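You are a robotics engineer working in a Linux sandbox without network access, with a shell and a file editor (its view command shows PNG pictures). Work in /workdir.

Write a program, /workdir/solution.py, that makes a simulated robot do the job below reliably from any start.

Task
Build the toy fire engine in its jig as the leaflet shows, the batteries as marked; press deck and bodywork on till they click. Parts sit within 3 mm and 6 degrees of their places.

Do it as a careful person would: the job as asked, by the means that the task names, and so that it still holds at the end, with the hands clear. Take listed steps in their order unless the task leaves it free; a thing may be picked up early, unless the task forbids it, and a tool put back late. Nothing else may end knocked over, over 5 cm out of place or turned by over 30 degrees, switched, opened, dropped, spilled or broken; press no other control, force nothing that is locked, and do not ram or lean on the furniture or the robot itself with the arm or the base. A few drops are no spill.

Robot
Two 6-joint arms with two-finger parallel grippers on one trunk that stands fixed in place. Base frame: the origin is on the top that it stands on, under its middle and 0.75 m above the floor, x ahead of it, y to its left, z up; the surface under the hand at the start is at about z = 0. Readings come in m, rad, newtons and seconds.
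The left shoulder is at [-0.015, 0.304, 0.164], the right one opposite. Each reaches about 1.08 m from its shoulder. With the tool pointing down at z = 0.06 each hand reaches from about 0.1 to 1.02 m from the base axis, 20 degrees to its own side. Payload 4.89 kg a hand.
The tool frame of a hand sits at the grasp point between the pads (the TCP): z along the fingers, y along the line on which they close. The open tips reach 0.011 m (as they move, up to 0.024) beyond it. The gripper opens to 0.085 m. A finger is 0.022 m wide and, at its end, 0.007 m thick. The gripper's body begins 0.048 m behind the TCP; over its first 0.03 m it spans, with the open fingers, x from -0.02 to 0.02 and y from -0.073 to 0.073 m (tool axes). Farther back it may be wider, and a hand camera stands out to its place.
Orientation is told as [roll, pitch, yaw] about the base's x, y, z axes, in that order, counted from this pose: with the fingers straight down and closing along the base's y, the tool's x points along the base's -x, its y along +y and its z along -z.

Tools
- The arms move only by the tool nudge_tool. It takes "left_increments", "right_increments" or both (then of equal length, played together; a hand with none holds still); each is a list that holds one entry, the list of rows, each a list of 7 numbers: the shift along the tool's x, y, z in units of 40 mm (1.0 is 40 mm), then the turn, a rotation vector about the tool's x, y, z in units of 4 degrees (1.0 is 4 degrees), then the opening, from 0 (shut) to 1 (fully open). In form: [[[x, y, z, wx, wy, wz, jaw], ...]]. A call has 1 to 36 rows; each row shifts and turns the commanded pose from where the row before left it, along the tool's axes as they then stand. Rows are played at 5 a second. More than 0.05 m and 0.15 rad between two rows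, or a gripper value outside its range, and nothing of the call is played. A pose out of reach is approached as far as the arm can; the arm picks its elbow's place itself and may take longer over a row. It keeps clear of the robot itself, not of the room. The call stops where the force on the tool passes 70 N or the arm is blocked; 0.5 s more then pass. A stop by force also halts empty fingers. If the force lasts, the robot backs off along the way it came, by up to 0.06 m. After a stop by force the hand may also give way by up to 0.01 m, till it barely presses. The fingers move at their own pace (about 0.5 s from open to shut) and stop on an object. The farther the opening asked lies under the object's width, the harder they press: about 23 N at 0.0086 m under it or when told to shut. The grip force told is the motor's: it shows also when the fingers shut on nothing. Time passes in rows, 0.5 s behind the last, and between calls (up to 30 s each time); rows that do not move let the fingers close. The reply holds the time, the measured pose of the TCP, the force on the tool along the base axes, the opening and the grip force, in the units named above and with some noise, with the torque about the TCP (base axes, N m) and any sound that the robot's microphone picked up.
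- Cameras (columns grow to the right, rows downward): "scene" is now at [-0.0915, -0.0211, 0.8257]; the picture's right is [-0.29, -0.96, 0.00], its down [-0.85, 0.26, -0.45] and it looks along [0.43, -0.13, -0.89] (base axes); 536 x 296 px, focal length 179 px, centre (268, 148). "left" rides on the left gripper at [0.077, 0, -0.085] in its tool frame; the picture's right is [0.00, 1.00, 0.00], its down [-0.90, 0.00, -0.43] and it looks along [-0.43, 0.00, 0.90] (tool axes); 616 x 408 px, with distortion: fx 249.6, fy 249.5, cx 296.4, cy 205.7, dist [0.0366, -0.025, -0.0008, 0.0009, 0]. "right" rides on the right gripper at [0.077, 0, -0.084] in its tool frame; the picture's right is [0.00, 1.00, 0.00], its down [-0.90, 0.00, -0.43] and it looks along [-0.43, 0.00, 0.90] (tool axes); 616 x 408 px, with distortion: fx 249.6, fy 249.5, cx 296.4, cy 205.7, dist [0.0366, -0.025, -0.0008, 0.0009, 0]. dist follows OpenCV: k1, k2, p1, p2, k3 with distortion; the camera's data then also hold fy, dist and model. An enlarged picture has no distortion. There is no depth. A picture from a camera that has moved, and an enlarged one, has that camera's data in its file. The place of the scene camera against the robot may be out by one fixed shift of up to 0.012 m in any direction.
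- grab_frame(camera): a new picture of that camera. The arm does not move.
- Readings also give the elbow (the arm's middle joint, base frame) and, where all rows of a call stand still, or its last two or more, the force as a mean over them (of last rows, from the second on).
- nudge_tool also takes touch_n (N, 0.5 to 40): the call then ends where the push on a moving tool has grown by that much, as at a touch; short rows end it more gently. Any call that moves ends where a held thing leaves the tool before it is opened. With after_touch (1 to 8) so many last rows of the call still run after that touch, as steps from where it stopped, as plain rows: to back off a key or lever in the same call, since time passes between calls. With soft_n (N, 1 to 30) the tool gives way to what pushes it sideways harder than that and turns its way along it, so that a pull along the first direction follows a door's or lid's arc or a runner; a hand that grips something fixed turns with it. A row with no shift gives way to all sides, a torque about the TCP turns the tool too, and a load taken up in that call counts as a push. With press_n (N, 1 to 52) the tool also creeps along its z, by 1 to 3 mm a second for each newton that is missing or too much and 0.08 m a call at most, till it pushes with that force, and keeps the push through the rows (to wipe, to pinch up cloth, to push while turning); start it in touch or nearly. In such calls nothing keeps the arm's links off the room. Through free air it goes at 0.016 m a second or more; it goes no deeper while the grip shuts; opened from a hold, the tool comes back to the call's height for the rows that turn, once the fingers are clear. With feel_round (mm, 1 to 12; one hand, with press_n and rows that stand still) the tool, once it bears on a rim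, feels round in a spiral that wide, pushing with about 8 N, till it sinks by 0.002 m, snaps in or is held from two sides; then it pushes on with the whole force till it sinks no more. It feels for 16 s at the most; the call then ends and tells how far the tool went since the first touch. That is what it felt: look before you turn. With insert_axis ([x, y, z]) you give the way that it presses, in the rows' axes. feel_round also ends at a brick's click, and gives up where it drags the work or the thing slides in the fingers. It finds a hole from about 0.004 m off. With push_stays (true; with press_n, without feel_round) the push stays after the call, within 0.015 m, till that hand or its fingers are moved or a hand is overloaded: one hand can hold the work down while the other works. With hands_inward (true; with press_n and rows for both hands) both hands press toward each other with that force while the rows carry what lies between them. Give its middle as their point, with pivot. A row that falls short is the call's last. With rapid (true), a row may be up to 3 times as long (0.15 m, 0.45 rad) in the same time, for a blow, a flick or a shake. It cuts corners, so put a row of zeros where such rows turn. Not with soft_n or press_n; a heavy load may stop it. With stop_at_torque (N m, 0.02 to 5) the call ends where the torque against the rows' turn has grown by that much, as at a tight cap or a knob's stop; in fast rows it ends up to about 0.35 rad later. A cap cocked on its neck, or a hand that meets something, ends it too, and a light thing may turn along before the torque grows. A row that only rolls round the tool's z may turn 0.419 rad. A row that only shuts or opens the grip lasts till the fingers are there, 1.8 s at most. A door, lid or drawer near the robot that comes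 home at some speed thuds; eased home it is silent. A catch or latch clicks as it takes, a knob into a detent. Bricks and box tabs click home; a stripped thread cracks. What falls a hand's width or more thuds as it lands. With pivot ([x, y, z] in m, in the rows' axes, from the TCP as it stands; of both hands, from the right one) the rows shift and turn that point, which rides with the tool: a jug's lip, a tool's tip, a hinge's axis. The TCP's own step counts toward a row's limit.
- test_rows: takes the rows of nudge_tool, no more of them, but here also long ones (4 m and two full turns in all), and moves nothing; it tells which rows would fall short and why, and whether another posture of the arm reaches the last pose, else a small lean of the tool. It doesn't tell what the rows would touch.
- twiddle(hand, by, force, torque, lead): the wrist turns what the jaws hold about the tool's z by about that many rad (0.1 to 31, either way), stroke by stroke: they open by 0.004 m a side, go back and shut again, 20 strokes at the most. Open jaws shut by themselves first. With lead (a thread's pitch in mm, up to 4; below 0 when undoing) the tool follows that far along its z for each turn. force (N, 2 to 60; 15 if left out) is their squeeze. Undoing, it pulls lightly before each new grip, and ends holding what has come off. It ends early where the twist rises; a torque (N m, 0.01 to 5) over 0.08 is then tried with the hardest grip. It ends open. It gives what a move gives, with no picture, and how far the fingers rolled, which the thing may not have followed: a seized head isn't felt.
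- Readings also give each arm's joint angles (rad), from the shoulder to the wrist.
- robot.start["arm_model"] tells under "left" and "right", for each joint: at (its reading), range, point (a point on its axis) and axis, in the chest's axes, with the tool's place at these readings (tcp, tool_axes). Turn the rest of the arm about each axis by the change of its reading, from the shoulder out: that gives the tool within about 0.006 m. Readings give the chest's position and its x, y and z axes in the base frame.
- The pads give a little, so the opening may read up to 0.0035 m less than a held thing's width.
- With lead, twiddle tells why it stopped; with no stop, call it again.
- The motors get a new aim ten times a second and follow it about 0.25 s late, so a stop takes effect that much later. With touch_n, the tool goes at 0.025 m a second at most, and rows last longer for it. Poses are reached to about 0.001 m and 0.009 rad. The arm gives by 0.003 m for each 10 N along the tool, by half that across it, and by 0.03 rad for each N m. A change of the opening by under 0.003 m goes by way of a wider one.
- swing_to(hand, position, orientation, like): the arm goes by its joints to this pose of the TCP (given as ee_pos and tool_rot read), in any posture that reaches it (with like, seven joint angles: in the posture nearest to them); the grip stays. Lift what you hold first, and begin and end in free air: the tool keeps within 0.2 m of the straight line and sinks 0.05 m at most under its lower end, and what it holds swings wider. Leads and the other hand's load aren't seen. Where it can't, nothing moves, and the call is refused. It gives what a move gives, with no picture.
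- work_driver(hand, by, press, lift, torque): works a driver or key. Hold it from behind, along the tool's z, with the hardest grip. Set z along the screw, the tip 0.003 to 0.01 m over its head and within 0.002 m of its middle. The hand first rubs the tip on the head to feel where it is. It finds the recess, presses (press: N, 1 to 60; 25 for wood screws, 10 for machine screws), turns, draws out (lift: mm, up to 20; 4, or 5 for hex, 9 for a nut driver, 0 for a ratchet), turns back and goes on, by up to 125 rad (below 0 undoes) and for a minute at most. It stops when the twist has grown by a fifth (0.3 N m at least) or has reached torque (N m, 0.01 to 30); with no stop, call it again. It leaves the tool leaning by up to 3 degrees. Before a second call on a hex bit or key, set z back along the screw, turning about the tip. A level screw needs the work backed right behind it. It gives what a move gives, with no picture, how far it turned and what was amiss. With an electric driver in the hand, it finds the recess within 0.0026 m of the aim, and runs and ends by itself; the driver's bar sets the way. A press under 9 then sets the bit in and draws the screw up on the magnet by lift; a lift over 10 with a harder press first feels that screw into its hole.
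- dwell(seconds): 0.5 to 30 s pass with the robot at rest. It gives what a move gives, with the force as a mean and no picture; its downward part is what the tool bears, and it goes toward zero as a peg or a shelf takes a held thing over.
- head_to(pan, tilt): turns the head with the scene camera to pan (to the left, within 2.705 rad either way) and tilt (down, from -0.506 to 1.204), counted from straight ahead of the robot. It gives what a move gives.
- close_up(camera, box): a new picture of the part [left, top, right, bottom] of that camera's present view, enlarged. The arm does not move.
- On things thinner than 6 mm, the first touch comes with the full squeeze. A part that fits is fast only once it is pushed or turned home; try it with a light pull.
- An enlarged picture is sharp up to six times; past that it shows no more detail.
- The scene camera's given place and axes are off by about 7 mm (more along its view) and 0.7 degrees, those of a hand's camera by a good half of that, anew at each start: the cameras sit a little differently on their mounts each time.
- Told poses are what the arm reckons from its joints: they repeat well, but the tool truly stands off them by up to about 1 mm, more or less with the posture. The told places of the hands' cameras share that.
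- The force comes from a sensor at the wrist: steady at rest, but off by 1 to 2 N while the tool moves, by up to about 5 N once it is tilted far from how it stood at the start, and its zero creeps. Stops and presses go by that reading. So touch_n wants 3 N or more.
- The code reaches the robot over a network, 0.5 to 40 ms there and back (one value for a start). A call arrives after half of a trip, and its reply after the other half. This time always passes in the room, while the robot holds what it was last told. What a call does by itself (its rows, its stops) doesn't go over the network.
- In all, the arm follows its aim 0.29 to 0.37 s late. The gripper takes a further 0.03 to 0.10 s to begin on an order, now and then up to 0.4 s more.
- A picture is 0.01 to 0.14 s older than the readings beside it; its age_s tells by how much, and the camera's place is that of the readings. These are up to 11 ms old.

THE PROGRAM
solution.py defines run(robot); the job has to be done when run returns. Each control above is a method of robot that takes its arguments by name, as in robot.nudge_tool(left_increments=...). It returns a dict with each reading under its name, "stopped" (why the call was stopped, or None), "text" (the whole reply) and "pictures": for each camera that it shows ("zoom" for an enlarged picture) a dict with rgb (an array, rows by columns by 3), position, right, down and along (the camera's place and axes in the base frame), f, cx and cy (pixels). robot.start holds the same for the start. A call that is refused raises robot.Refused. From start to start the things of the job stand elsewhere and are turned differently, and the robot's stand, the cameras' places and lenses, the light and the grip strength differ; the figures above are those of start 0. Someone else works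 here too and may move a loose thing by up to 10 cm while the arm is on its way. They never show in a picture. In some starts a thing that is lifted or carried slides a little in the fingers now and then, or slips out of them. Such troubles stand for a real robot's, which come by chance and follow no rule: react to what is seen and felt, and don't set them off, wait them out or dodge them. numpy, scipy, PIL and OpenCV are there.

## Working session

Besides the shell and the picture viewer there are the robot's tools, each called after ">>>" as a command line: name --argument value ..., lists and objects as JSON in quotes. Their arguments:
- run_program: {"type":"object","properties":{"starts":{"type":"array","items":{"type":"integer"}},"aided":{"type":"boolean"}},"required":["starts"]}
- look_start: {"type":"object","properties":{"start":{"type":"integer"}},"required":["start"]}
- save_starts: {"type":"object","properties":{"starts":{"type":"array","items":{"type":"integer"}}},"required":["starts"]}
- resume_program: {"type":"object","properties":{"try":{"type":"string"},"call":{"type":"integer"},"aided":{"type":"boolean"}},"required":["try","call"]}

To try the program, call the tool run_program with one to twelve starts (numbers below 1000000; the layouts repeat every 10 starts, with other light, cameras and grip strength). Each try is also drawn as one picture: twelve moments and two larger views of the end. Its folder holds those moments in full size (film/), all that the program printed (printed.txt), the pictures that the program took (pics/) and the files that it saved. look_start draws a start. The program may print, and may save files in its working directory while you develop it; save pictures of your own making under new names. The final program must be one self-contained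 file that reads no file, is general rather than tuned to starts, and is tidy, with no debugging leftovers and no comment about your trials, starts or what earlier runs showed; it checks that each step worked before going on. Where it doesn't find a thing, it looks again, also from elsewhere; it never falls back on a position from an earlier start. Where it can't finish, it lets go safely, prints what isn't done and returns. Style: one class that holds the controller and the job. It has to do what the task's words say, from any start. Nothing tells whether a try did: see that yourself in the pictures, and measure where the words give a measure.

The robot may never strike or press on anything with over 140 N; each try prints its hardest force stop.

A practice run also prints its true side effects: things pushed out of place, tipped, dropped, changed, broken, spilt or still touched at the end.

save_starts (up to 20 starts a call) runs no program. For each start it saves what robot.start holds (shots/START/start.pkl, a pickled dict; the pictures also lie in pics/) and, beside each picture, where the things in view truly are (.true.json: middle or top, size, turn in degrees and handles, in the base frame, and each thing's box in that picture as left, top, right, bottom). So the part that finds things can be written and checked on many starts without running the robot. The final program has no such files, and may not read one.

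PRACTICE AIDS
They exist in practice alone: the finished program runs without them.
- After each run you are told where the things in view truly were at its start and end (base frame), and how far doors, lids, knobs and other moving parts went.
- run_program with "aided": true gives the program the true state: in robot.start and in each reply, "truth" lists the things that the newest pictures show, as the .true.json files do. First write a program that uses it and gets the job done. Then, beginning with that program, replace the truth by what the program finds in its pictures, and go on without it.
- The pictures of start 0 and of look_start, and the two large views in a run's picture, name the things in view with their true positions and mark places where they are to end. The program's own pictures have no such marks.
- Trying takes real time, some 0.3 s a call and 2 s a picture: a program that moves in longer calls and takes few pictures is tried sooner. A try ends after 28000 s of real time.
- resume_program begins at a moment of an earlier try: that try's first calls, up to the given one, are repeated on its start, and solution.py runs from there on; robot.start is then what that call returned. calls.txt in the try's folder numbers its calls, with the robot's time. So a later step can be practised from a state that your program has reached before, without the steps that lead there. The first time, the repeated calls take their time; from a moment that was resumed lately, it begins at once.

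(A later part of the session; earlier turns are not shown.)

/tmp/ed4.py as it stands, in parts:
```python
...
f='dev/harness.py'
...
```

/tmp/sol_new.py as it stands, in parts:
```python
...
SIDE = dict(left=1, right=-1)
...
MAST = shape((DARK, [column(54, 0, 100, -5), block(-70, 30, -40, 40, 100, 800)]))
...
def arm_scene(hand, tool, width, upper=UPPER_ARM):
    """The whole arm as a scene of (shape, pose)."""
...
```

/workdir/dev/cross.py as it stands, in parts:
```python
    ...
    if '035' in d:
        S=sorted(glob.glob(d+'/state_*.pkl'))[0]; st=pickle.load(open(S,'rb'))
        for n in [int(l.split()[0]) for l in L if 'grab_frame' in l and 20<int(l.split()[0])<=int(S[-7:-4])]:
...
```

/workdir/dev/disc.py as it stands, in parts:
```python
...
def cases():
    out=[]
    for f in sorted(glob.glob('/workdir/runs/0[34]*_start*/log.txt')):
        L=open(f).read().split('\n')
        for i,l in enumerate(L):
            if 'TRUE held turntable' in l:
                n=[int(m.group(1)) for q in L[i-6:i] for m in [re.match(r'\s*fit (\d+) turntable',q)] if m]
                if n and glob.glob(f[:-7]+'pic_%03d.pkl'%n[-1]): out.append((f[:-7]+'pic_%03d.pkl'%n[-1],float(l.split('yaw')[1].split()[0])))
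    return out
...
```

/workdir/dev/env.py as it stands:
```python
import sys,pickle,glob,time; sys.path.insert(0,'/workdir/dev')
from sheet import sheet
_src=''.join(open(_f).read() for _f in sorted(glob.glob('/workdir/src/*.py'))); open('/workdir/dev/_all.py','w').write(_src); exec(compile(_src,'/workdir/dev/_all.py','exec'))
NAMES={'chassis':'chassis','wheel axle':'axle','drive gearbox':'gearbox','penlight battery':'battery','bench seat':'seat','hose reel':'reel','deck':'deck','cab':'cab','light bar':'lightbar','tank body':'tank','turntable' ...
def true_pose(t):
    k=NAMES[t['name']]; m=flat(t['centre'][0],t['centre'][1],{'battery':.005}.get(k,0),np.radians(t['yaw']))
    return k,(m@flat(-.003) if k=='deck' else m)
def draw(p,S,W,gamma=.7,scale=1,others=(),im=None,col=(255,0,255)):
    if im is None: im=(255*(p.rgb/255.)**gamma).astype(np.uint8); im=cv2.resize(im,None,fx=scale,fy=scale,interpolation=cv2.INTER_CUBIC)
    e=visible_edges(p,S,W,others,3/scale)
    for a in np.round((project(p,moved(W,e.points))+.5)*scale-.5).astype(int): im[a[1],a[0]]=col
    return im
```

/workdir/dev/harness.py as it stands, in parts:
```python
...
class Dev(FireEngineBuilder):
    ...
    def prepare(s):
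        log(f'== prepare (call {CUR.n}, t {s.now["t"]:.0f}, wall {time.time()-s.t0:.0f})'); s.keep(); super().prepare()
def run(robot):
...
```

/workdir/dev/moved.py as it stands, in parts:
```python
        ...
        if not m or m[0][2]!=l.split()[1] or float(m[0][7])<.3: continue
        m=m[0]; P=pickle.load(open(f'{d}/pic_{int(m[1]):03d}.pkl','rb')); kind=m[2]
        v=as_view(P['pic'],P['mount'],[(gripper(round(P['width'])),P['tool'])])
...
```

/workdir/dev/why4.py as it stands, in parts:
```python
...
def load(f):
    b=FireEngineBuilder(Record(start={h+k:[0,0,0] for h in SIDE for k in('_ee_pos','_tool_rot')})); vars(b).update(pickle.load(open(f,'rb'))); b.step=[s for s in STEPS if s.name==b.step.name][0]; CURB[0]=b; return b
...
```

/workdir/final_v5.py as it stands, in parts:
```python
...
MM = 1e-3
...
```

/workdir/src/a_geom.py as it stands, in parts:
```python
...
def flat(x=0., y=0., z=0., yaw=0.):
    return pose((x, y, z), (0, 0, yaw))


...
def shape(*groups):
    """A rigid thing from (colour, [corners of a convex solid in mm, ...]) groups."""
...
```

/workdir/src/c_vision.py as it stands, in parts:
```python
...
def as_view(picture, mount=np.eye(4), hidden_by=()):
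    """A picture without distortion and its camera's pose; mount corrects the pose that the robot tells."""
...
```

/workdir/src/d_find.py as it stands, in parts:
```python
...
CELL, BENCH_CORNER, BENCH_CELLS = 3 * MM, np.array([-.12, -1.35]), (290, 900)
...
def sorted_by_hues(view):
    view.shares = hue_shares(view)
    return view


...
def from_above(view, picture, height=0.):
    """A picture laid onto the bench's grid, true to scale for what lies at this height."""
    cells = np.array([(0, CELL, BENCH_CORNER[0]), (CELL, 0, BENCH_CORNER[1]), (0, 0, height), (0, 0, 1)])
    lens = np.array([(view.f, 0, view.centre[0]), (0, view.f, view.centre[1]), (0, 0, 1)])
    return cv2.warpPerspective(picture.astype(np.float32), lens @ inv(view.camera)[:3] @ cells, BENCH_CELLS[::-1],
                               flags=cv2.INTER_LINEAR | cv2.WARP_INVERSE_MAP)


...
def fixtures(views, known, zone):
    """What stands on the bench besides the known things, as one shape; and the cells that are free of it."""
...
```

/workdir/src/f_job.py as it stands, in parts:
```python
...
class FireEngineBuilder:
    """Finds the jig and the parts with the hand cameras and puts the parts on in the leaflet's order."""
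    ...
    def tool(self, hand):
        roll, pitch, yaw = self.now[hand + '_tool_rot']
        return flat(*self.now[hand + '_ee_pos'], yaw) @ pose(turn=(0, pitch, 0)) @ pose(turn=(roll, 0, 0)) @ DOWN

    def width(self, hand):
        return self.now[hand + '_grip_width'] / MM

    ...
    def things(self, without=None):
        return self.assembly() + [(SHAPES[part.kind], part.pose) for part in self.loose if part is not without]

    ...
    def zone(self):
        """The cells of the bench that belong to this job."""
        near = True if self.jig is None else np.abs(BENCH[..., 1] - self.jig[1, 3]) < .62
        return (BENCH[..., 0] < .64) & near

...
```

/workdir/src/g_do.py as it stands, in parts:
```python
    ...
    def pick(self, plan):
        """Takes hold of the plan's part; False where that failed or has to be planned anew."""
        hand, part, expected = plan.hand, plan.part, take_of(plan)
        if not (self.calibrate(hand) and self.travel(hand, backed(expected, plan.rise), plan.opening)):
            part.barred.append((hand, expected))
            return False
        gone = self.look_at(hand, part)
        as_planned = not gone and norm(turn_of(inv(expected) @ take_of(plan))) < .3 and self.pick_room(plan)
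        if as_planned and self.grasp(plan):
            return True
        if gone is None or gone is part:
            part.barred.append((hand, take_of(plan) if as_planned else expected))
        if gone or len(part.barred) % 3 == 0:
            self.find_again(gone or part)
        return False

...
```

```bash
cd /workdir; cat dev/w.py | head -50; cat dev/rand.py | head -50; timeout 500 python dev/why4.py runs/052_start251/state_312.pkl deck
```

```text
exec(open('/workdir/dev/env.py').read())
def world(L):
    fx,bare,tr,jig=pickle.load(open(f'/workdir/dev/world{L}.pkl','rb'))
    b=FireEngineBuilder(Record(start={h+k:[0,0,0] for h in SIDE for k in('_ee_pos','_tool_rot')})); b.jig=flat(*jig[:2,3],0,yaw_of(jig))
    b.fixed=shape((GREY,[s.corners/MM for s in fx.solids if abs(s.corners[:,2].max()-.045)>1e-4]))
    for (k,_,_),W in tr.items():
        if not any(p.kind==k and norm(p.pose[:2,3]-W[:2,3])<.01 for p in b.loose): b.loose.append(Record(kind=k,pose=W,barred=[],sure=True))
    b.active='right' if jig[1,3]<0 else 'left'; b.mount={b.active:flat()}; b.plus_forward={'left battery':True,'right battery':False}
    b.vacant=cv2.morphologyEx((bare|footprint(b.things())).astype(np.uint8),cv2.MORPH_CLOSE,np.ones((9,9)))>0
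    return b
CURB=[None]
def sg(pl):
    try: g=shoulder_gap(pl.hand,CURB[0].carry_path(pl,take_of(pl)),load_of(pl))
    except Exception: return '/s?'
    return f"/s{g/MM:.0f}" if g<.02 else ''
def tag(pl):
    lean=np.degrees(np.arccos(-take_of(pl)[2,2]))
    return f"{pl.hand[0].upper()}{pl.cost:.1f}"+(f"/{lean:.0f}d" if lean>1 else '')+(f"/g{pl.room/MM:.0f}" if pl.room<.005 else '')+sg(pl)
def simulate(b):
    out=[]; ok=True; CURB[0]=b
    def relay(p,st):
        pl=b.relay_plan(p,st)
        if pl: out.append(f"[{p.kind[:3]}>{tag(pl)}]"); p.pose=pl.goal; b.active=pl.hand; b.mount[pl.hand]=flat()
        else: out.append(f"[{p.kind[:3]}>none]")
        return pl
    for p in b.loose:
        st=[s for s in STEPS if s.kind==p.kind][0]
        if not b.at_turn(st).direct_plan(p): relay(p,st)
    for st in STEPS:
        b.step=st; P=[p for p in b.loose if p.kind==st.kind]
        opts=[pl for p in P for pl in [b.direct_plan(p)] if pl]
        if not opts:
            for p in P:
                if relay(p,st): opts=[pl for pl in [b.direct_plan(p)] if pl]; break
        if opts:
            pl=min(opts,key=lambda o:o.cost); p=pl.part; b.active=pl.hand; b.mount[pl.hand]=flat(); out.append(st.kind[:3]+':'+tag(pl))
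        else: p=P[0]; out.append(f"{st.kind[:3]}:NONE{np.round(p.pose[:2,3],2)}"); ok=False
        b.loose=[q for q in b.loose if q is not p]; b.built[st.name]=Record(kind=st.kind,pose=b.seat_of(st,flat()))
    return ok,' '.join(out)
exec(open('/workdir/dev/w.py').read())
import signal
BOX=dict(chassis=(.08,.3,.14,.42),axle=(.04,.51,-.03,.53),gearbox=(.08,.49,0,.33),seat=(.08,.52,-.35,.32),reel=(.08,.555,-.37,.32),deck=(.08,.37,-.42,-.17),
  cab=(.1,.49,-.5,-.07),lightbar=(.08,.52,-.3,.2),tank=(.08,.52,-.38,-.18),turntable=(.1,.52,-.45,.05),ladder=(.1,.5,-.45,.02))
def rworld(seed):
    rng=np.random.default_rng(seed); b=world(int(rng.integers(10))); y=-.58+.1*(seed%8); dy=y-b.jig[1,3]
    b.jig=flat(.275,y,0,-PI/2); b.fixed=shape((GREY,[(s.corners+(0,dy,0))/MM for s in b.fixed.solids]))
    b.vacant=(BENCH[...,0]>-.05)&(BENCH[...,0]<.53)&(np.abs(BENCH[...,1]-y)<.59)&~footprint([(b.fixed,flat())])
    b.active='right' if y<0 else 'left'; b.mount={b.active:flat()}
    low=shape((GREY,[s.corners/MM for s in b.fixed.solids if s.corners[:,2].max()<.1]+[block(560,800,-1500,1500,0,100)]))
    while True:
        P=[Record(kind=p.kind,pose=shifted(p.pose,(0,dy,0)),barred=[],sure=True) for p in b.loose if p.kind=='battery']
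        TIGHT='reel seat lightbar turntable axle cab ladder gearbox tank'.split()[seed%9]; order='deck chassis tank ladder gearbox cab axle axle axle seat lightbar turntable reel reel'.split()
        if seed>=1000: order.remove(TIGHT); order.insert(0,TIGHT)
        for k in order:
            for _ in range(400):
                x0,x1,y0,y1=BOX[k]; W=flat(rng.uniform(x0,x1),y+rng.uniform(y0,y1),0,rng.uniform(-PI,PI)); _=None
                if seed>=1000 and k==TIGHT and not any(q.kind==k for q in P):
                    h='right' if y<-.05 else 'left'; a=rng.uniform(-1.7,1.7); W=flat(*(base_of(h)[:2]+rng.uniform(.13,.145)*np.array([np.cos(a),np.sin(a)])),0,rng.uniform(-PI,PI))
                o=moved(W,SHAPES[k].outline)*(1,1,0)+(0,0,.004)
                if min(norm((W[:3,3]-base_of(h))[:2]) for h in SIDE)<.13: continue
                if (gap(o,[(SHAPES[q.kind],flat(*q.pose[:2,3],0,yaw_of(q.pose))) for q in P],.03)>=.02 and all(gap(moved(q.pose,SHAPES[q.kind].outline)*(1,1,0)+(0,0,.004),[(SHAPES[k],W)],.03)>=.02 for q in P)
                    and gap(o,b.assembly(),.01)>.003 and gap(o,[(MAST,flat())],.03)>.022 and gap(o,[(low,flat())],.01)>.003 and gap(o,[(b.fixed,flat())],.02)>.011 and o[:,0].min()>-.035
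                    and min(norm((o-base_of(h))[:,:2],axis=1).min() for h in SIDE)>.088 and np.abs(o[:,1]-y).max()<.58 and o[:,0].max()<.55):
                    P.append(Record(kind=k,pose=W,barred=[],sure=True)); break
            else: break
        else: break
    b.loose=P; return b
def sim2(b):
    """the real flow of prepare/put_on with instant, perfect handling"""
    out=[]; CURB[0]=b
    def pick(pl): b.active=pl.hand; b.mount[pl.hand]=flat(); b.last=pl; b.tag=tag(pl); return True
    def set_down(pl,place): out.append(f"[{pl.part.kind[:3]}>{b.tag}{'*' if pl.lie[2,2]<.999 else ''}]"); pl.part.pose=flat(*place[:2,3],0,yaw_of(place)); return True
    def fit_in(pl): pick(pl); out.append(b.step.kind[:3]+':'+b.tag); return True
    def finish(part): b.forget(part); b.built[b.step.name]=Record(kind=b.step.kind,pose=b.seat_of(b.step,flat())); return True
    b.pick,b.carry,b.set_down,b.fit_in,b.finish,b.find_again,b.survey=pick,lambda pl:True,set_down,fit_in,finish,lambda p:None,lambda:(_ for _ in ()).throw(TimeoutError('stuck'))
    try: b.prepare(); out.append('|'); ok=all(map(b.put_on,STEPS))
    except TimeoutError as e: ok=False; out.append(f'{e} {b.step.name} {[(np.round(p.pose[:2,3],2).tolist(),round(np.degrees(yaw_of(p.pose)))) for p in b.lying(b.step.kind)]}')
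    return ok,' '.join(out)
def alarm(*a): raise TimeoutError('timeout')
if __name__=='__main__':
    signal.signal(signal.SIGALRM,alarm)
    for seed in range(*map(int,sys.argv[1:4])):
        b=rworld(seed); t0=time.time(); signal.alarm(200); r=sim2(b); signal.alarm(0); print(seed,'y%.2f'%b.jig[1,3],'%.0fs'%(time.time()-t0),*r,flush=True)
[ 0.169 -0.685  0.   ] -47.6446034125861 0
  takes 386 [(('r', 'fixed'), 359), (('r', 'self', 'fixed'), 11), (('r', 'self', 'limb-fixed', 'fixed'), 2), (('l', 'fixed', 'limb-mast', 'limb-foot', 'foot', 'limb-idle', 'idle'), 12), (('l', 'limb-fixed', 'fixed', 'limb-mast', 'limb-foot', 'foot', 'limb-idle', 'idle'), 2)] good 0
None 2.2793233394622803
```

```bash
cd /workdir; sed -n 540,612p final_v5.py; sed -n 774,826p final_v5.py; cat > dev/fx.py <<'EOF'
__name__='x'; exec(open('/workdir/dev/why4.py').read())
b=load(sys.argv[1])
for s in b.fixed.solids:
    c=s.corners/MM; print(np.round(c.min(0)),np.round(c.max(0)))
EOF
python dev/fx.py runs/052_start251/state_312.pkl; grep -n grab_frame runs/052_start251/log.txt | head -14 | tr '\n' ' '
```

```text
def silhouette(view, scene, colours=None):
    """1 where a scene of (shape, pose) shows in the picture, or shows these colours, and a little round it."""
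    mask = np.zeros(view.size[::-1], np.uint8)
    solids = [(moved(place, np.concatenate([solid.corners, solid.edges.mean(1)])), solid.colour)
              for body, place in scene for solid in body.solids]
    for points, colour in sorted(solids, key=lambda solid: solid[0][:, 2].max()):
        points = points[moved(inv(view.camera), points)[:, 2] > .02]
        if len(points) > 2:
            cv2.fillConvexPoly(mask, cv2.convexHull(np.round(project(view, points)).astype(np.int32)),
                               int(colours is None or colour in colours))
    return cv2.dilate(mask, np.ones((5, 5)))


def hue_shares(view):
    """For each hue of the palette, a picture of how far each pixel has it; all zero where no mat is in sight."""
    t = view.tone
    greenish = t[(t[..., 1] < -.2) & (t[..., 1] > -.6) & (t[..., 2] < 0)]
    if len(greenish) < .03 * t[..., 0].size:
        return {hue: np.zeros_like(t[..., 0]) for hue in PALETTE}
    t = t - np.median(greenish, 0)
    miss = {hue: np.min([(((t - shade) * (.35, 1, 1.6)).astype(np.float32) ** 2).sum(-1) for shade in shades], 0)
            for hue, shades in PALETTE.items()}
    least = np.min(list(miss.values()), 0)
    near = {hue: np.exp((least - value) / .015) for hue, value in miss.items()}
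    seen = (1 - silhouette(view, view.hidden_by)) / sum(near.values())
    return {hue: share * seen for hue, share in near.items()}


def sorted_by_hues(view):
    view.shares = hue_shares(view)
    return view


def masked(view, scene):
    """The view without the hues of a scene of (shape, pose)."""
    rest = 1 - silhouette(view, scene)
    return Record(**dict(vars(view), shares={hue: share * rest for hue, share in view.shares.items()}))


def from_above(view, picture, height=0.):
    """A picture laid onto the bench's grid, true to scale for what lies at this height."""
    cells = np.array([(0, CELL, BENCH_CORNER[0]), (CELL, 0, BENCH_CORNER[1]), (0, 0, height), (0, 0, 1)])
    lens = np.array([(view.f, 0, view.centre[0]), (0, view.f, view.centre[1]), (0, 0, 1)])
    return cv2.warpPerspective(picture.astype(np.float32), lens @ inv(view.camera)[:3] @ cells, BENCH_CELLS[::-1],
                               flags=cv2.INTER_LINEAR | cv2.WARP_INVERSE_MAP)


def footprint(scene):
    """The cells of the bench that a scene of (shape, pose) covers."""
    mask = np.zeros(BENCH_CELLS, np.uint8)
    for body, place in scene:
        for solid in body.solids:
            cells = (moved(place, solid.corners)[:, :2] - BENCH_CORNER)[:, ::-1] / CELL
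            cv2.fillConvexPoly(mask, cv2.convexHull(np.round(cells).astype(np.int32)), 1)
    return mask > 0


def stencil(kind, place):
    """The kind's coloured outline from above, and a rim round it, on the bench's grid."""
    corners = [moved(place, solid.corners)[:, 1::-1] for solid in SHAPES[kind].solids
               if solid.colour == LOOKS[kind][1]]
    half = int(np.abs(np.concatenate(corners)).max() / CELL) + 6
    fine = np.zeros((4 * (2 * half + 1),) * 2, np.uint8)
    for points in corners:
        cv2.fillConvexPoly(fine, cv2.convexHull(np.round(4 * (points / CELL + half) + 1.5).astype(np.int32)), 1)
    rim = cv2.dilate(fine, cv2.getStructuringElement(cv2.MORPH_ELLIPSE, (25, 25))) - fine
    masks = [cv2.resize(m.astype(np.float32), (2 * half + 1,) * 2, interpolation=cv2.INTER_AREA) for m in (fine, rim)]
    return [mask / mask.sum() for mask in masks]


def candidates(view, kind, known, zone, most=4):


def smoothed(cells, how, size):
    return cv2.morphologyEx(cells.astype(np.uint8), how, np.ones((size, size))) > 0


def mat_in(views):
    """The cells of the bench that these pictures show to be mat, be it bare or with something on it."""
    bare = sum(from_above(view, view.shares['mat']) > .5 for view in views) + np.zeros(BENCH_CELLS)
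    return smoothed(smoothed(bare > 0, cv2.MORPH_OPEN, 5), cv2.MORPH_CLOSE, 61)


def fixtures(views, known, zone):
    """What stands on the bench besides the known things, as one shape; and the cells that are free of it."""
    bare, vacant, brown, cream, filled = np.zeros((5, *BENCH_CELLS), bool)
    for view in views:
        mine = silhouette(view, known)
        bare |= from_above(view, view.shares['mat']) > .5
        vacant |= from_above(view, np.maximum(view.shares['mat'], mine)) > .5
        brown |= from_above(view, view.shares['brown']) > .5
        cream |= from_above(view, view.shares['cream'] * (1 - silhouette(view, known, (CREAM, YELLOW, HOSE)))) > .5
        filled |= from_above(view, sum(view.shares.values()) * (1 - mine)) > .5
    rests = smoothed(smoothed(cream & ~bare, cv2.MORPH_CLOSE, 9), cv2.MORPH_OPEN, 7)
    vacant &= ~rests
    solids, x, y = [], BENCH[:, 0, 0] / MM, BENCH[0, :, 1] / MM
    behind = np.zeros(BENCH_CELLS, bool)
    for column in range(0, BENCH_CELLS[1], 6):
        strip = np.s_[column:column + 6]
        blocked = np.convolve(vacant[:, strip].mean(1) < .7, np.ones(15))[14:] > 14
        row = np.argmax((blocked & (x > 500)) | (x > 690))
        behind[row - 2:, strip] = True
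        lean = 0 if brown[row:row + 8, strip].mean() > .3 else 60
        solids.append(block(x[row], 800, y[column], y[column] + 18, 0, 270 if lean else 160, (lean, 0, 0, 0),
                            269 if lean else 0))
    things = smoothed((filled | rests) & ~vacant & ~behind & zone, cv2.MORPH_OPEN, 4)
    count, labels = cv2.connectedComponents(things.astype(np.uint8))
    for label in range(1, count):
        outline = cv2.convexHull(np.float32(BENCH[labels == label] / MM))[:, 0]
        top = 7.8 if rests[labels == label].mean() > .4 else 45
        solids.append(np.array([(*corner, z) for corner in outline for z in (0, top)], float))
    return shape((GREY, solids)), smoothed(vacant, cv2.MORPH_CLOSE, 4)


# ---------------------------------------------------------------- the robot's build

SIDE = dict(left=1, right=-1)
DOWN = pose(turn=(0, PI, 0))
CAMERA = pose((.0767, 0, -.085), (0, -.445, 0)) @ flat(yaw=PI / 2)
JAW, RELEASE = 85, 5     # the full opening, and by how much more than its width a part is let go (mm)
PAD = 4                  # how far behind the fingertips a part is held (mm)
SHORT = 1.2 * MM         # how far above its place a part may be let go
LIMB, STOUT = .062, .085  # the room that the arm's links, and the upper arm, need round their middle lines
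WELL_CLEAR = .015        # the room that the hand likes to have on its way
[  501. -1350.     0.] [  800. -1332.   270.]
[  501. -1332.     0.] [  800. -1314.   160.]
[  501. -1314.     0.] [  800. -1296.   160.]
[  501. -1296.     0.] [  800. -1278.   160.]
[  501. -1278.     0.] [  800. -1260.   160.]
[  501. -1260.     0.] [  800. -1242.   160.]
[  501. -1242.     0.] [  800. -1224.   160.]
[  501. -1224.     0.] [  800. -1206.   160.]
[  501. -1206.     0.] [  800. -1188.   160.]
[  501. -1188.     0.] [  800. -1170.   160.]
[  501. -1170.     0.] [  800. -1152.   160.]
[  501. -1152.     0.] [  800. -1134.   160.]
[  501. -1134.     0.] [  800. -1116.   160.]
[  501. -1116.     0.] [  800. -1098.   160.]
[  501. -1098.     0.] [  800. -1080.   160.]
[  501. -1080.     0.] [  800. -1062.   160.]
[  501. -1062.     0.] [  800. -1044.   160.]
[  501. -1044.     0.] [  800. -1026.   160.]
[  501. -1026.     0.] [  800. -1008.   160.]
[  501. -1008.     0.] [ 800. -990.  160.]
[ 501. -990.    0.] [ 800. -972.  160.]
[ 501. -972.    0.] [ 800. -954.  160.]
[ 501. -954.    0.] [ 800. -936.  160.]
[ 501. -936.    0.] [ 800. -918.  160.]
[ 501. -918.    0.] [ 800. -900.  160.]
[ 501. -900.    0.] [ 800. -882.  160.]
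[ 684. -882.    0.] [ 800. -864.  270.]
[ 612. -864.    0.] [ 800. -846.  270.]
[ 579. -846.    0.] [ 800. -828.  160.]
[ 576. -828.    0.] [ 800. -810.  160.]
[ 579. -810.    0.] [ 800. -792.  160.]
[ 579. -792.    0.] [ 800. -774.  160.]
[ 579. -774.    0.] [ 800. -756.  160.]
[ 579. -756.    0.] [ 800. -738.  160.]
[ 579. -738.    0.] [ 800. -720.  160.]
[ 582. -720.    0.] [ 800. -702.  160.]
[ 582. -702.    0.] [ 800. -684.  160.]
[ 582. -684.    0.] [ 800. -666.  160.]
[ 585. -666.    0.] [ 800. -648.  160.]
[ 585. -648.    0.] [ 800. -630.  160.]
[ 585. -630.    0.] [ 800. -612.  160.]
[ 585. -612.    0.] [ 800. -594.  160.]
[ 687. -594.    0.] [ 800. -576.  270.]
[ 687. -576.    0.] [ 800. -558.  160.]
[ 687. -558.    0.] [ 800. -540.  160.]
[ 687. -540.    0.] [ 800. -522.  270.]
[ 687. -522.    0.] [ 800. -504.  270.]
[ 687. -504.    0.] [ 800. -486.  270.]
[ 519. -486.    0.] [ 800. -468.  270.]
[ 516. -468.    0.] [ 800. -450.  270.]
[ 519. -450.    0.] [ 800. -432.  270.]
[ 519. -432.    0.] [ 800. -414.  270.]
[ 519. -414.    0.] [ 800. -396.  270.]
[ 519. -396.    0.] [ 800. -378.  270.]
[ 519. -378.    0.] [ 800. -360.  270.]
[ 519. -360.    0.] [ 800. -342.  270.]
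[ 519. -342.    0.] [ 800. -324.  270.]
[ 519. -324.    0.] [ 800. -306.  270.]
[ 519. -306.    0.] [ 800. -288.  270.]
[ 519. -288.    0.] [ 800. -270.  270.]
[ 519. -270.    0.] [ 800. -252.  270.]
[ 519. -252.    0.] [ 800. -234.  270.]
[ 519. -234.    0.] [ 800. -216.  270.]
[ 519. -216.    0.] [ 800. -198.  270.]
[ 519. -198.    0.] [ 800. -180.  270.]
[ 519. -180.    0.] [ 800. -162.  270.]
[ 519. -162.    0.] [ 800. -144.  270.]
[ 522. -144.    0.] [ 800. -126.  270.]
[ 522. -126.    0.] [ 800. -108.  270.]
[ 522. -108.    0.] [800. -90. 270.]
[522. -90.   0.] [800. -72. 270.]
[522. -72.   0.] [800. -54. 270.]
[684. -54.   0.] [800. -36. 270.]
[687. -36.   0.] [800. -18. 270.]
[687. -18.   0.] [800.  -0. 270.]
[687.   0.   0.] [800.  18. 270.]
[687.  18.   0.] [800.  36. 270.]
[564.  36.   0.] [800.  54. 160.]
[564.  54.   0.] [800.  72. 160.]
[561.  72.   0.] [800.  90. 160.]
[561.  90.   0.] [800. 108. 160.]
[561. 108.   0.] [800. 126. 160.]
[561. 126.   0.] [800. 144. 160.]
[561. 144.   0.] [800. 162. 160.]
[561. 162.   0.] [800. 180. 160.]
[561. 180.   0.] [800. 198. 160.]
[561. 198.   0.] [800. 216. 160.]
[561. 216.   0.] [800. 234. 160.]
[561. 234.   0.] [800. 252. 160.]
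[606. 252.   0.] [800. 270. 160.]
[588. 270.   0.] [800. 288. 160.]
[588. 288.   0.] [800. 306. 160.]
[588. 306.   0.] [800. 324. 160.]
[588. 324.   0.] [800. 342. 160.]
[591. 342.   0.] [800. 360. 160.]
[591. 360.   0.] [800. 378. 160.]
[591. 378.   0.] [800. 396. 160.]
[594. 396.   0.] [800. 414. 160.]
[594. 414.   0.] [800. 432. 160.]
[597. 432.   0.] [800. 450. 160.]
[606. 450.   0.] [800. 468. 270.]
[606. 468.   0.] [800. 486. 270.]
[612. 486.   0.] [800. 504. 270.]
[624. 504.   0.] [800. 522. 160.]
[537. 522.   0.] [800. 540. 270.]
[534. 540.   0.] [800. 558. 270.]
[534. 558.   0.] [800. 576. 270.]
[534. 576.   0.] [800. 594. 270.]
[534. 594.   0.] [800. 612. 270.]
[534. 612.   0.] [800. 630. 270.]
[534. 630.   0.] [800. 648. 270.]
[534. 648.   0.] [800. 666. 270.]
[534. 666.   0.] [800. 684. 270.]
[534. 684.   0.] [800. 702. 270.]
[534. 702.   0.] [800. 720. 270.]
[534. 720.   0.] [800. 738. 270.]
[534. 738.   0.] [800. 756. 270.]
[534. 756.   0.] [800. 774. 270.]
[534. 774.   0.] [800. 792. 270.]
[534. 792.   0.] [800. 810. 270.]
[534. 810.   0.] [800. 828. 270.]
[534. 828.   0.] [800. 846. 270.]
[537. 846.   0.] [800. 864. 270.]
[537. 864.   0.] [800. 882. 270.]
[534. 882.   0.] [800. 900. 270.]
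[534. 900.   0.] [800. 918. 270.]
[534. 918.   0.] [800. 936. 270.]
[534. 936.   0.] [800. 954. 270.]
[534. 954.   0.] [800. 972. 270.]
[540. 972.   0.] [800. 990. 270.]
[552. 990.   0.] [ 800. 1008.  270.]
[ 561. 1008.    0.] [ 800. 1026.  270.]
[ 570. 1026.    0.] [ 800. 1044.  270.]
[ 579. 1044.    0.] [ 800. 1062.  270.]
[ 588. 1062.    0.] [ 800. 1080.  270.]
[ 564. 1080.    0.] [ 800. 1098.  160.]
[ 564. 1098.    0.] [ 800. 1116.  160.]
[ 564. 1116.    0.] [ 800. 1134.  160.]
[ 564. 1134.    0.] [ 800. 1152.  160.]
[ 564. 1152.    0.] [ 800. 1170.  160.]
[ 561. 1170.    0.] [ 800. 1188.  160.]
[ 501. 1188.    0.] [ 800. 1206.  270.]
[ 501. 1206.    0.] [ 800. 1224.  270.]
[ 501. 1224.    0.] [ 800. 1242.  270.]
[ 501. 1242.    0.] [ 800. 1260.  270.]
[ 501. 1260.    0.] [ 800. 1278.  270.]
[ 501. 1278.    0.] [ 800. 1296.  270.]
[ 501. 1296.    0.] [ 800. 1314.  270.]
[ 501. 1314.    0.] [ 800. 1332.  270.]
[ 501. 1332.    0.] [ 800. 1350.  270.]
[-120. -894.    0.] [ 321. -351.   45.]
[-120. -333.    0.] [-75. 342.  45.]
[324. -33.   0.] [414. 153.   8.]
[ 330. -894.    0.] [ 345. -882.   45.]
[ 375. -894.    0.] [ 495. -882.   45.]
[ 426. -135.    0.] [462. -75.   8.]
3:4 grab_frame right 48:23 grab_frame right 50:26 grab_frame right 52:29 grab_frame right 54:32 grab_frame right 56:35 grab_frame right 70:38 grab_frame right 72:41 grab_frame right 74:44 grab_frame right 76:47 grab_frame right 105:66 grab_frame left 117:74 grab_frame right 119:77 grab_frame right 121:80 grab_frame right 
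```

```bash
cd /workdir; cat > dev/fx2.py <<'EOF'
__name__='x'; exec(open('/workdir/dev/why4.py').read())
import re,os
def survey_views(d):
    L=open(d+'/log.txt').read().split('\n'); end=[i for i,l in enumerate(L) if l.startswith('== prepare')][0]
    start=[i for i,l in enumerate(L) if l.startswith('  calibrate')][0]
    V=[]
    for l in L[start:end]:
        m=re.match(r'(\d+) grab_frame',l)
        if m:
            P=pickle.load(open(f'{d}/pic_{int(m[1]):03d}.pkl','rb')); f=FireEngineBuilder(Record(start=P['now']))
            robot=[link for arm in SIDE for link in arm_scene(arm,f.tool(arm),f.width(arm))]+[(MAST,flat())]
            V.append(sorted_by_hues(as_view(P['pic'],P['mount'] if P['mount'] is not None else flat(),robot)))
    return V
def draw_map(b,V,fx):
    im=np.zeros((*BENCH_CELLS,3),np.float32); w=np.zeros(BENCH_CELLS,np.float32)+1e-6
    for v in V:
        k=from_above(v,sum(v.shares.values())); im+=from_above(v,v.rgb)*k[...,None]; w+=k
    im=np.ascontiguousarray((im/w[...,None]).clip(0,255).astype(np.uint8)[...,::-1])
    for s in fx.solids:
        if s.corners[:,2].max()<.1:
            c=cv2.convexHull(np.round((s.corners[:,:2]-BENCH_CORNER)[:,::-1]/CELL).astype(np.int32)); cv2.polylines(im,[c],True,(255,0,255) if s.corners[:,2].max()>.01 else (255,255,0),1)
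    j=int((b.jig[1,3]-BENCH_CORNER[1])/CELL); return im[:250,max(j-230,0):max(j-230,0)+460]
def low(fx): return [(np.round(s.corners.min(0)[:2]/MM).astype(int).tolist(),np.round(s.corners.max(0)/MM).astype(int).tolist()) for s in fx.solids if .01<s.corners[:,2].max()<.1]
if sys.argv[1]=='list':
    for d in sorted(glob.glob('/workdir/runs/0[345]*_start*')):
        st=sorted(glob.glob(d+'/state_*.pkl'))
        if not st or int(st[0][-7:-4])>130: continue
        b=load(st[0]); y=b.jig[1,3]/MM
        bad=[(a,c) for a,c in low(b.fixed) if c[0]>-40 and a[1]<y+560 and c[1]>y-560]
        print(os.path.basename(d),round(y),bad)
else:
    ims=[]
    for d in sys.argv[2:]:
        d='/workdir/runs/'+d; b=load(sorted(glob.glob(d+'/state_*.pkl'))[0]); V=survey_views(d); fx,_=fixtures(V,b.things(),b.zone())
        im=draw_map(b,V,fx); im=cv2.copyMakeBorder(im,0,0,0,460-im.shape[1],0); cv2.putText(im,d[-12:],(2,245),0,.4,(0,255,255),1); ims.append(im)
    while len(ims)%3: ims.append(ims[0]*0)
    cv2.imwrite('/tmp/m.png',np.vstack([np.hstack(ims[i:i+3]) for i in range(0,len(ims),3)]))
EOF
python dev/fx2.py list; python dev/fx2.py draw 052_start251 052_start250 052_start256 046_start232 046_start233 046_start235 046_start237 046_start238 046_start239
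```

```text
030_start160 -280 []
030_start161 -280 []
030_start162 -579 []
030_start163 20 []
030_start164 -280 []
030_start165 119 []
030_start166 -280 []
030_start167 -480 []
030_start168 -280 []
030_start169 -580 []
033_start170 -280 []
033_start171 -280 []
033_start172 -580 []
033_start173 19 []
033_start174 -280 []
033_start175 120 []
033_start176 -280 []
033_start177 -480 []
033_start178 -280 []
033_start179 -580 []
034_start176 -280 []
035_start180 -280 []
035_start181 -280 []
035_start182 -580 []
035_start183 20 []
035_start184 -280 []
035_start185 120 []
035_start186 -279 []
035_start187 -480 []
035_start188 -279 []
035_start189 -580 []
037_start200 -280 []
039_start181 -280 []
039_start189 -580 []
039_start191 -280 []
039_start192 -580 []
039_start193 20 []
039_start194 -280 []
039_start195 120 []
039_start196 -280 []
040_start200 -280 []
041_start210 -280 []
041_start211 -281 [([-120, -897], [345, -348, 45])]
041_start212 -580 []
041_start213 20 []
041_start214 -280 []
041_start215 120 []
041_start216 -280 []
041_start217 -480 []
041_start218 -280 []
041_start219 -580 []
046_start215 120 []
046_start224 -280 []
046_start230 -280 []
046_start231 -280 []
046_start232 -580 []
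046_start233 20 []
046_start234 -280 []
046_start235 120 []
046_start236 -280 []
046_start237 -480 []
046_start238 -280 []
046_start239 -580 []
052_start250 -281 []
052_start251 -279 [([-120, -894], [321, -351, 45])]
052_start256 -279 []
```

View /tmp/m.png

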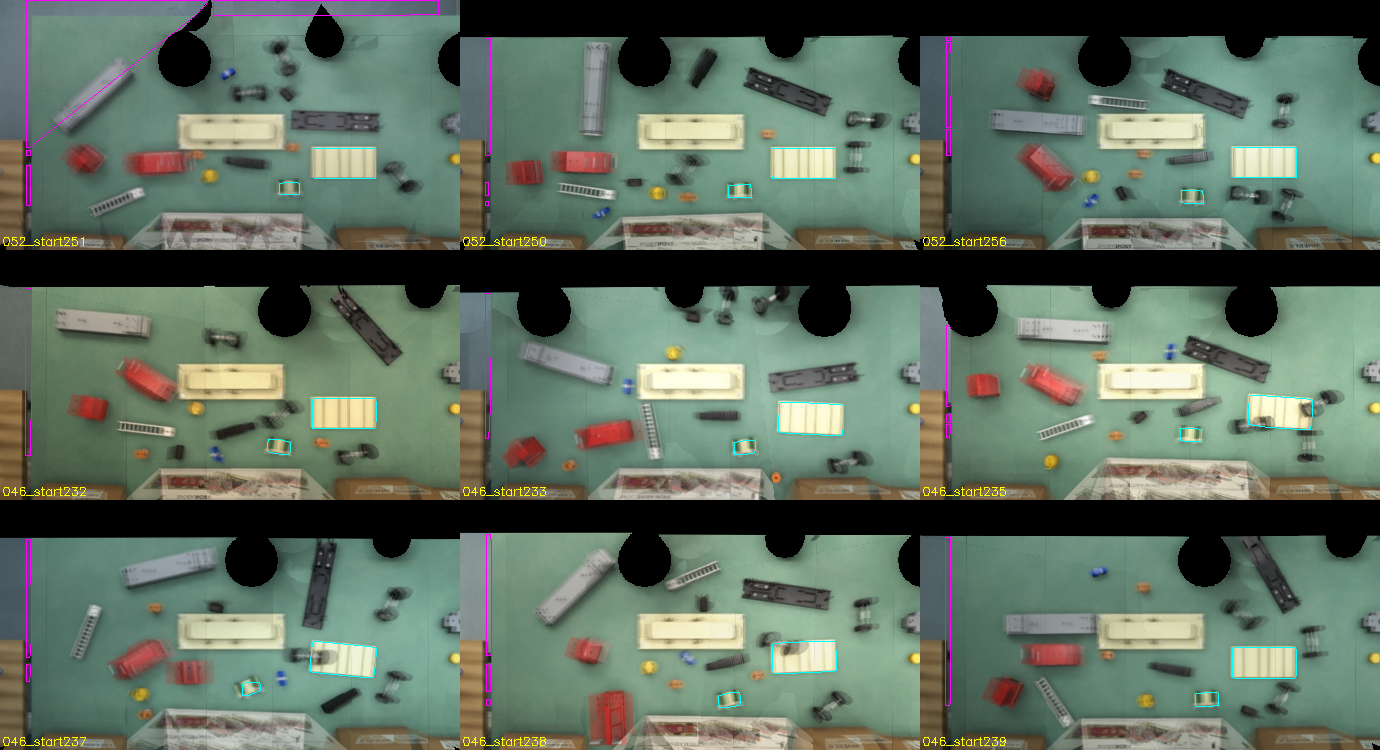

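```bash
cd /workdir; for s in 250 256; do echo "#### $s"; grep -vE "rec |close_up" runs/052_start$s/log.txt | cut -c1-175 | awk '/== turntable/{p=1} /== lightbar/{p=0} p' | head -62; done
```

```text
#### 250
== turntable (call 360, t 537, wall 534)
  PICK turntable right cost 0.3 lean 0 room 6.0 at (456.8,-382.3,0.0 y-135.3) goal (275.4,-223.6,96.0 y-89.9) tilt 0 w 38
362 t544.4 nudge r 26  (456.2,-382.5,92.3 y44.5) F [0.5, 0.2, 0.1] w54.0 g0 
   TRUE loose turntable [-0.9, -1.0, -0.3] yaw -0.0 tilt 0
pick failed turntable 363
  PICK turntable right cost 0.4 lean 0 room 6.0 at (457.0,-381.9,0.2 y-90.0) goal (275.4,-223.6,96.0 y-89.9) tilt 0 w 38
365 t548.6 nudge r 12  (457.0,-381.9,92.4 y90.1) F [0.4, 0.1, 0.1] w54.0 g0 
   TRUE loose turntable [-0.6, -0.7, -0.8] yaw 0.3 tilt 0
368 t549.8 nudge r 2  (456.6,-381.7,55.0 y89.6) F [0.2, 0.0, 0.3] w54.0 g0 
369 t551.8 nudge r 3 {'touch_n': 4} (456.6,-381.5,24.7 y89.6) F [0.9, 0.2, 0.5] w54.0 g0 
370 t552.8 nudge r 1  (456.5,-381.5,24.7 y89.6) F [0.8, 0.4, 0.3] w40.7 g0 
371 t553.7 nudge r 1  (456.5,-381.5,24.8 y89.6) F [0.6, 0.3, 1.1] w38.0 g37 
373 t557.9 nudge r 17  (275.0,-223.6,140.8 y90.1) F [0.4, -0.1, 0.6] w38.0 g37 
   fit 374 turntable d [1.9, 0.1, 0.0] [-0.0, -0.1, 0.0] q 0.43
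   fit 374 turntable d [0.4, -0.1, 1.8] [0.0, 0.0, 2.4] q 0.50
   fit 374 turntable d [-0.6, 0.1, 1.6] [-0.0, -0.0, 2.6] q 0.52
   fit 374 engine d [-0.3, 0.3, 0.1] [-0.0, -0.0, 0.3] q 0.66
slid turntable 374 [-0.4, 0.1, 0.0] [-0.0, -0.0, 2.6]
   TRUE held turntable [0.7, 1.0, 2.2] yaw 2.8 tilt 2
375 t560.1 nudge r 2 {'touch_n': 6} (274.8,-224.6,129.5 y87.8) F [0.4, 0.2, 0.3] w38.0 g37 
376 t561.0 nudge r 2 {'touch_n': 5} (276.2,-224.2,126.1 y87.8) F [0.6, 0.0, 0.6] w38.0 g37 
377 t564.7 nudge r 20 {'touch_n': 3} (276.2,-224.0,119.7 y87.8) F [0.2, 0.0, 1.2] w38.0 g36 stopped in row 16 (right hand): TOUCH
378 t566.5 nudge r 9 {'touch_n': 5} (276.3,-224.0,119.7 y87.8) F [0.0, 0.5, 0.9] w38.0 g36 stopped in row 6 (right hand): TOUCH
379 t568.5 nudge r 11 {'touch_n': 7} (276.3,-224.0,119.7 y87.4) F [0.0, 0.0, 0.9] w38.0 g36 stopped in row 7 (right hand): TOUCH
380 t570.8 nudge r 15 {'touch_n': 11} (276.4,-224.0,119.7 y87.5) F [0.6, 0.3, 1.2] w38.0 g37 stopped in row 9 (right hand): TOUCH
381 t574.0 nudge r 21 {'touch_n': 17} (276.4,-224.2,119.7 y87.5) F [-0.1, 0.2, 1.3] w38.0 g37 stopped in row 13 (right hand): TOUCH
382 t578.8 nudge r 30 {'touch_n': 26} (276.6,-224.1,119.7 y87.8) F [-0.2, 0.2, 2.7] w38.0 g36 stopped in row 21 (right hand): TOUCH
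  SET turntable True [1.3, -0.2, -0.4] calls 9
set_in turntable True 373 9
383 t580.1 nudge r 1  (276.4,-224.4,119.2 y87.8) F [0.4, 0.0, 0.1] w42.9 g0 
384 t581.3 nudge r 3  (275.7,-224.2,161.1 y87.8) F [0.9, 0.0, 0.3] w43.3 g0 
386 t582.5 nudge r 3  (277.0,-228.6,203.8 y88.4) F [0.3, 0.5, 0.8] w85.1 g0 
389 t584.6 nudge r 7  (311.6,-190.6,190.7 y87.7) F [0.3, 0.3, 2.1] w85.1 g0 
   fit 387 engine d [-0.1, 0.8, 0.5] [-0.0, 0.0, 0.2] q 0.57
   fit 390 engine d [0.2, -0.2, -0.2] [-0.0, 0.0, 0.3] q 0.44
   fit 387 390 turntable d [0.1, 0.3, 1.6] [-0.2, -0.3, 0.1] q 0.62
   TRUE seated turntable [0.2, 0.4, 1.9] yaw -0.1 tilt 0
392 t588.4 nudge r 7  (275.4,-224.7,183.3 y90.1) F [0.3, 0.1, 0.0] w30.8 g0 
393 t590.4 nudge r 2 {'touch_n': 5} (276.3,-225.3,147.8 y90.1) F [0.2, -0.4, 0.7] w30.8 g0 
394 t592.0 nudge r 5 {'touch_n': 5} (276.1,-225.3,138.8 y90.1) F [0.3, 0.1, 0.6] w30.8 g0 
395 t595.2 nudge r 20 {'touch_n': 3} (276.4,-224.9,135.1 y90.1) F [0.1, 0.1, 0.4] w30.8 g0 heard: snap | stopped in row 14 (right hand): TOUCH
396 t596.4 nudge r 3  (275.7,-225.7,183.2 y90.1) F [0.3, 0.4, 0.4] w30.8 g0 
pressed turntable False 1 -> 0 396
398 t600.4 nudge r 17  (307.7,-324.3,269.7 y0.1) F [-0.2, 0.4, 0.4] w84.7 g0 
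399 grab_frame right
401 t602.5 nudge r 6  (217.8,-223.6,270.2 y0.0) F [-0.3, -0.1, 1.0] w84.7 g0 
402 grab_frame right
404 t604.7 nudge r 6  (308.7,-123.8,269.6 y0.2) F [-0.5, -0.3, 0.8] w84.7 g0 
405 grab_frame right
  identify turntable []
407 t608.6 nudge r 5  (308.8,-189.4,192.7 y0.3) F [0.4, 0.3, 2.0] w84.7 g0 
410 t610.6 nudge r 7  (271.7,-224.3,204.2 y-0.1) F [0.8, 0.2, 0.4] w84.7 g0 
413 t612.7 nudge r 7  (309.1,-259.8,192.6 y-0.1) F [-0.7, 0.0, -0.3] w84.7 g0 
found turntable 405 (276.3,-224.4,96.5 y-89.8) up [0.0, 0.0, 1.0] err [-1.0, 0.0, -1.0] yaw -90.0 tilt 0
416 t643.9 nudge r 3  (308.3,-258.4,191.4 y-0.1) F [-0.6, -0.3, -0.3] w84.7 g0 
419 t645.9 nudge r 7  (270.3,-223.6,203.8 y-0.0) F [0.6, -0.1, 0.7] w84.7 g0 
   fit 417 engine d [0.2, 0.2, 0.5] [-0.0, 0.0, 0.2] q 0.58
   fit 420 engine d [0.0, 0.3, 0.5] [0.0, 0.0, 0.1] q 0.52
   fit 417 420 turntable d [0.2, 0.1, 0.5] [0.4, 0.2, -0.0] q 0.64
   TRUE seated turntable [0.3, -0.6, -0.1] yaw -0.1 tilt 0
#### 256
== turntable (call 340, t 499, wall 535)
  PICK turntable right cost 0.4 lean 0 room 6.0 at (408.0,-457.7,0.0 y140.3) goal (275.4,-221.9,96.0 y-90.1) tilt 0 w 38
342 t507.9 nudge r 30  (407.5,-457.5,92.8 y-39.8) F [0.7, -0.3, 0.1] w54.0 g0 
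   TRUE loose turntable [0.3, 0.4, -0.3] yaw -0.7 tilt 0
345 t510.2 nudge r 2  (408.2,-459.0,54.3 y-40.3) F [0.1, 0.1, 0.8] w54.0 g0 
346 t512.2 nudge r 3 {'touch_n': 4} (408.3,-459.3,24.0 y-40.3) F [0.4, -0.3, 0.1] w54.0 g0 
347 t513.2 nudge r 1  (408.3,-459.3,24.0 y-40.3) F [0.3, -0.1, 0.3] w40.8 g0 
348 t514.2 nudge r 1  (408.3,-459.3,24.0 y-40.3) F [0.1, -0.1, 0.7] w38.0 g35 
350 t520.6 nudge r 28  (275.1,-221.6,141.4 y89.9) F [-0.1, 0.6, 0.4] w38.0 g35 
   fit 351 turntable d [1.5, -0.1, -0.0] [-0.0, -0.1, -0.0] q 0.45
   fit 351 turntable d [0.4, -0.2, 1.4] [0.0, 0.0, -1.4] q 0.50
   fit 351 turntable d [-0.6, 0.2, 1.1] [-0.0, -0.0, -1.5] q 0.52
   fit 351 engine d [-0.3, 0.1, 0.1] [0.0, 0.0, 0.0] q 0.62
slid turntable 351 [0.0, 0.0, 0.0] [-0.0, 0.0, -1.5]
   TRUE held turntable [-0.3, 0.1, 1.3] yaw -1.9 tilt 1
352 t523.0 nudge r 2 {'touch_n': 6} (275.5,-221.6,130.2 y91.5) F [0.1, -0.5, 0.5] w38.0 g34 
353 t524.2 nudge r 3 {'touch_n': 5} (275.3,-221.5,125.5 y91.5) F [0.2, 0.4, 0.1] w38.0 g34 
354 t528.2 nudge r 20 {'touch_n': 3} (275.6,-221.4,119.5 y91.5) F [0.4, -0.2, 1.2] w38.0 g35 stopped in row 17 (right hand): TOUCH
355 t529.8 nudge r 9 {'touch_n': 5} (275.6,-221.4,119.4 y91.5) F [0.6, -0.5, 1.8] w38.0 g35 stopped in row 6 (right hand): TOUCH
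356 t531.8 nudge r 10 {'touch_n': 7} (275.6,-221.3,119.4 y91.5) F [0.2, -0.3, 1.5] w38.0 g34 stopped in row 7 (right hand): TOUCH
357 t534.1 nudge r 15 {'touch_n': 11} (275.7,-221.3,119.4 y91.5) F [0.0, -0.8, 2.0] w38.0 g34 stopped in row 9 (right hand): TOUCH
358 t537.3 nudge r 20 {'touch_n': 17} (275.8,-221.2,119.3 y91.5) F [-0.7, -0.3, 2.4] w38.0 g35 stopped in row 13 (right hand): TOUCH
359 t541.9 nudge r 29 {'touch_n': 26} (275.7,-221.2,119.2 y91.5) F [0.0, -0.6, 2.1] w38.0 g34 heard: snap | stopped in row 21 (right hand): TOUCH
  SET turntable True [0.3, 0.6, -0.6] calls 9
set_in turntable True 350 9
360 t543.1 nudge r 1  (275.7,-221.6,118.7 y91.4) F [0.7, -0.2, 0.2] w43.2 g0 heard: pop
361 t544.3 nudge r 3  (275.1,-221.6,161.1 y91.4) F [-0.1, -0.5, -0.4] w43.2 g0 
363 t545.5 nudge r 3  (273.8,-227.0,203.1 y90.9) F [0.2, -0.5, -0.1] w85.2 g0 
366 t547.6 nudge r 7  (240.1,-189.3,191.0 y91.6) F [0.4, -0.7, 1.8] w85.2 g0 
   fit 364 engine d [-0.4, -0.2, 0.4] [-0.0, 0.0, -0.1] q 0.60
   fit 367 engine d [0.0, -0.5, -0.0] [0.0, 0.0, -0.3] q 0.48
   fit 364 367 turntable d [0.2, 0.1, 1.4] [0.1, -0.1, 0.0] q 0.62
   TRUE seated turntable [-0.1, 0.5, 1.9] yaw 0.1 tilt 0
369 t551.4 nudge r 7  (275.1,-223.4,183.7 y89.9) F [0.2, 0.2, 0.0] w30.8 g0 
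370 t553.4 nudge r 2 {'touch_n': 5} (275.3,-223.4,148.6 y89.8) F [0.7, -0.2, 0.7] w30.8 g0 
371 t555.0 nudge r 5 {'touch_n': 5} (275.3,-223.6,139.3 y89.8) F [0.0, -0.3, 0.5] w30.8 g0 
372 t558.1 nudge r 20 {'touch_n': 3} (275.5,-223.3,134.7 y89.8) F [0.0, -0.1, 2.1] w30.8 g0 stopped in row 13 (right hand): TOUCH
373 t560.2 nudge r 12 {'touch_n': 5} (275.4,-223.5,133.5 y89.8) F [0.1, -0.4, 1.8] w30.8 g0 heard: snap | stopped in row 8 (right hand): TOUCH
374 t561.4 nudge r 3  (275.2,-223.0,183.5 y89.8) F [0.6, -0.3, -0.2] w30.8 g0 
pressed turntable True 1 -> 0 374
```

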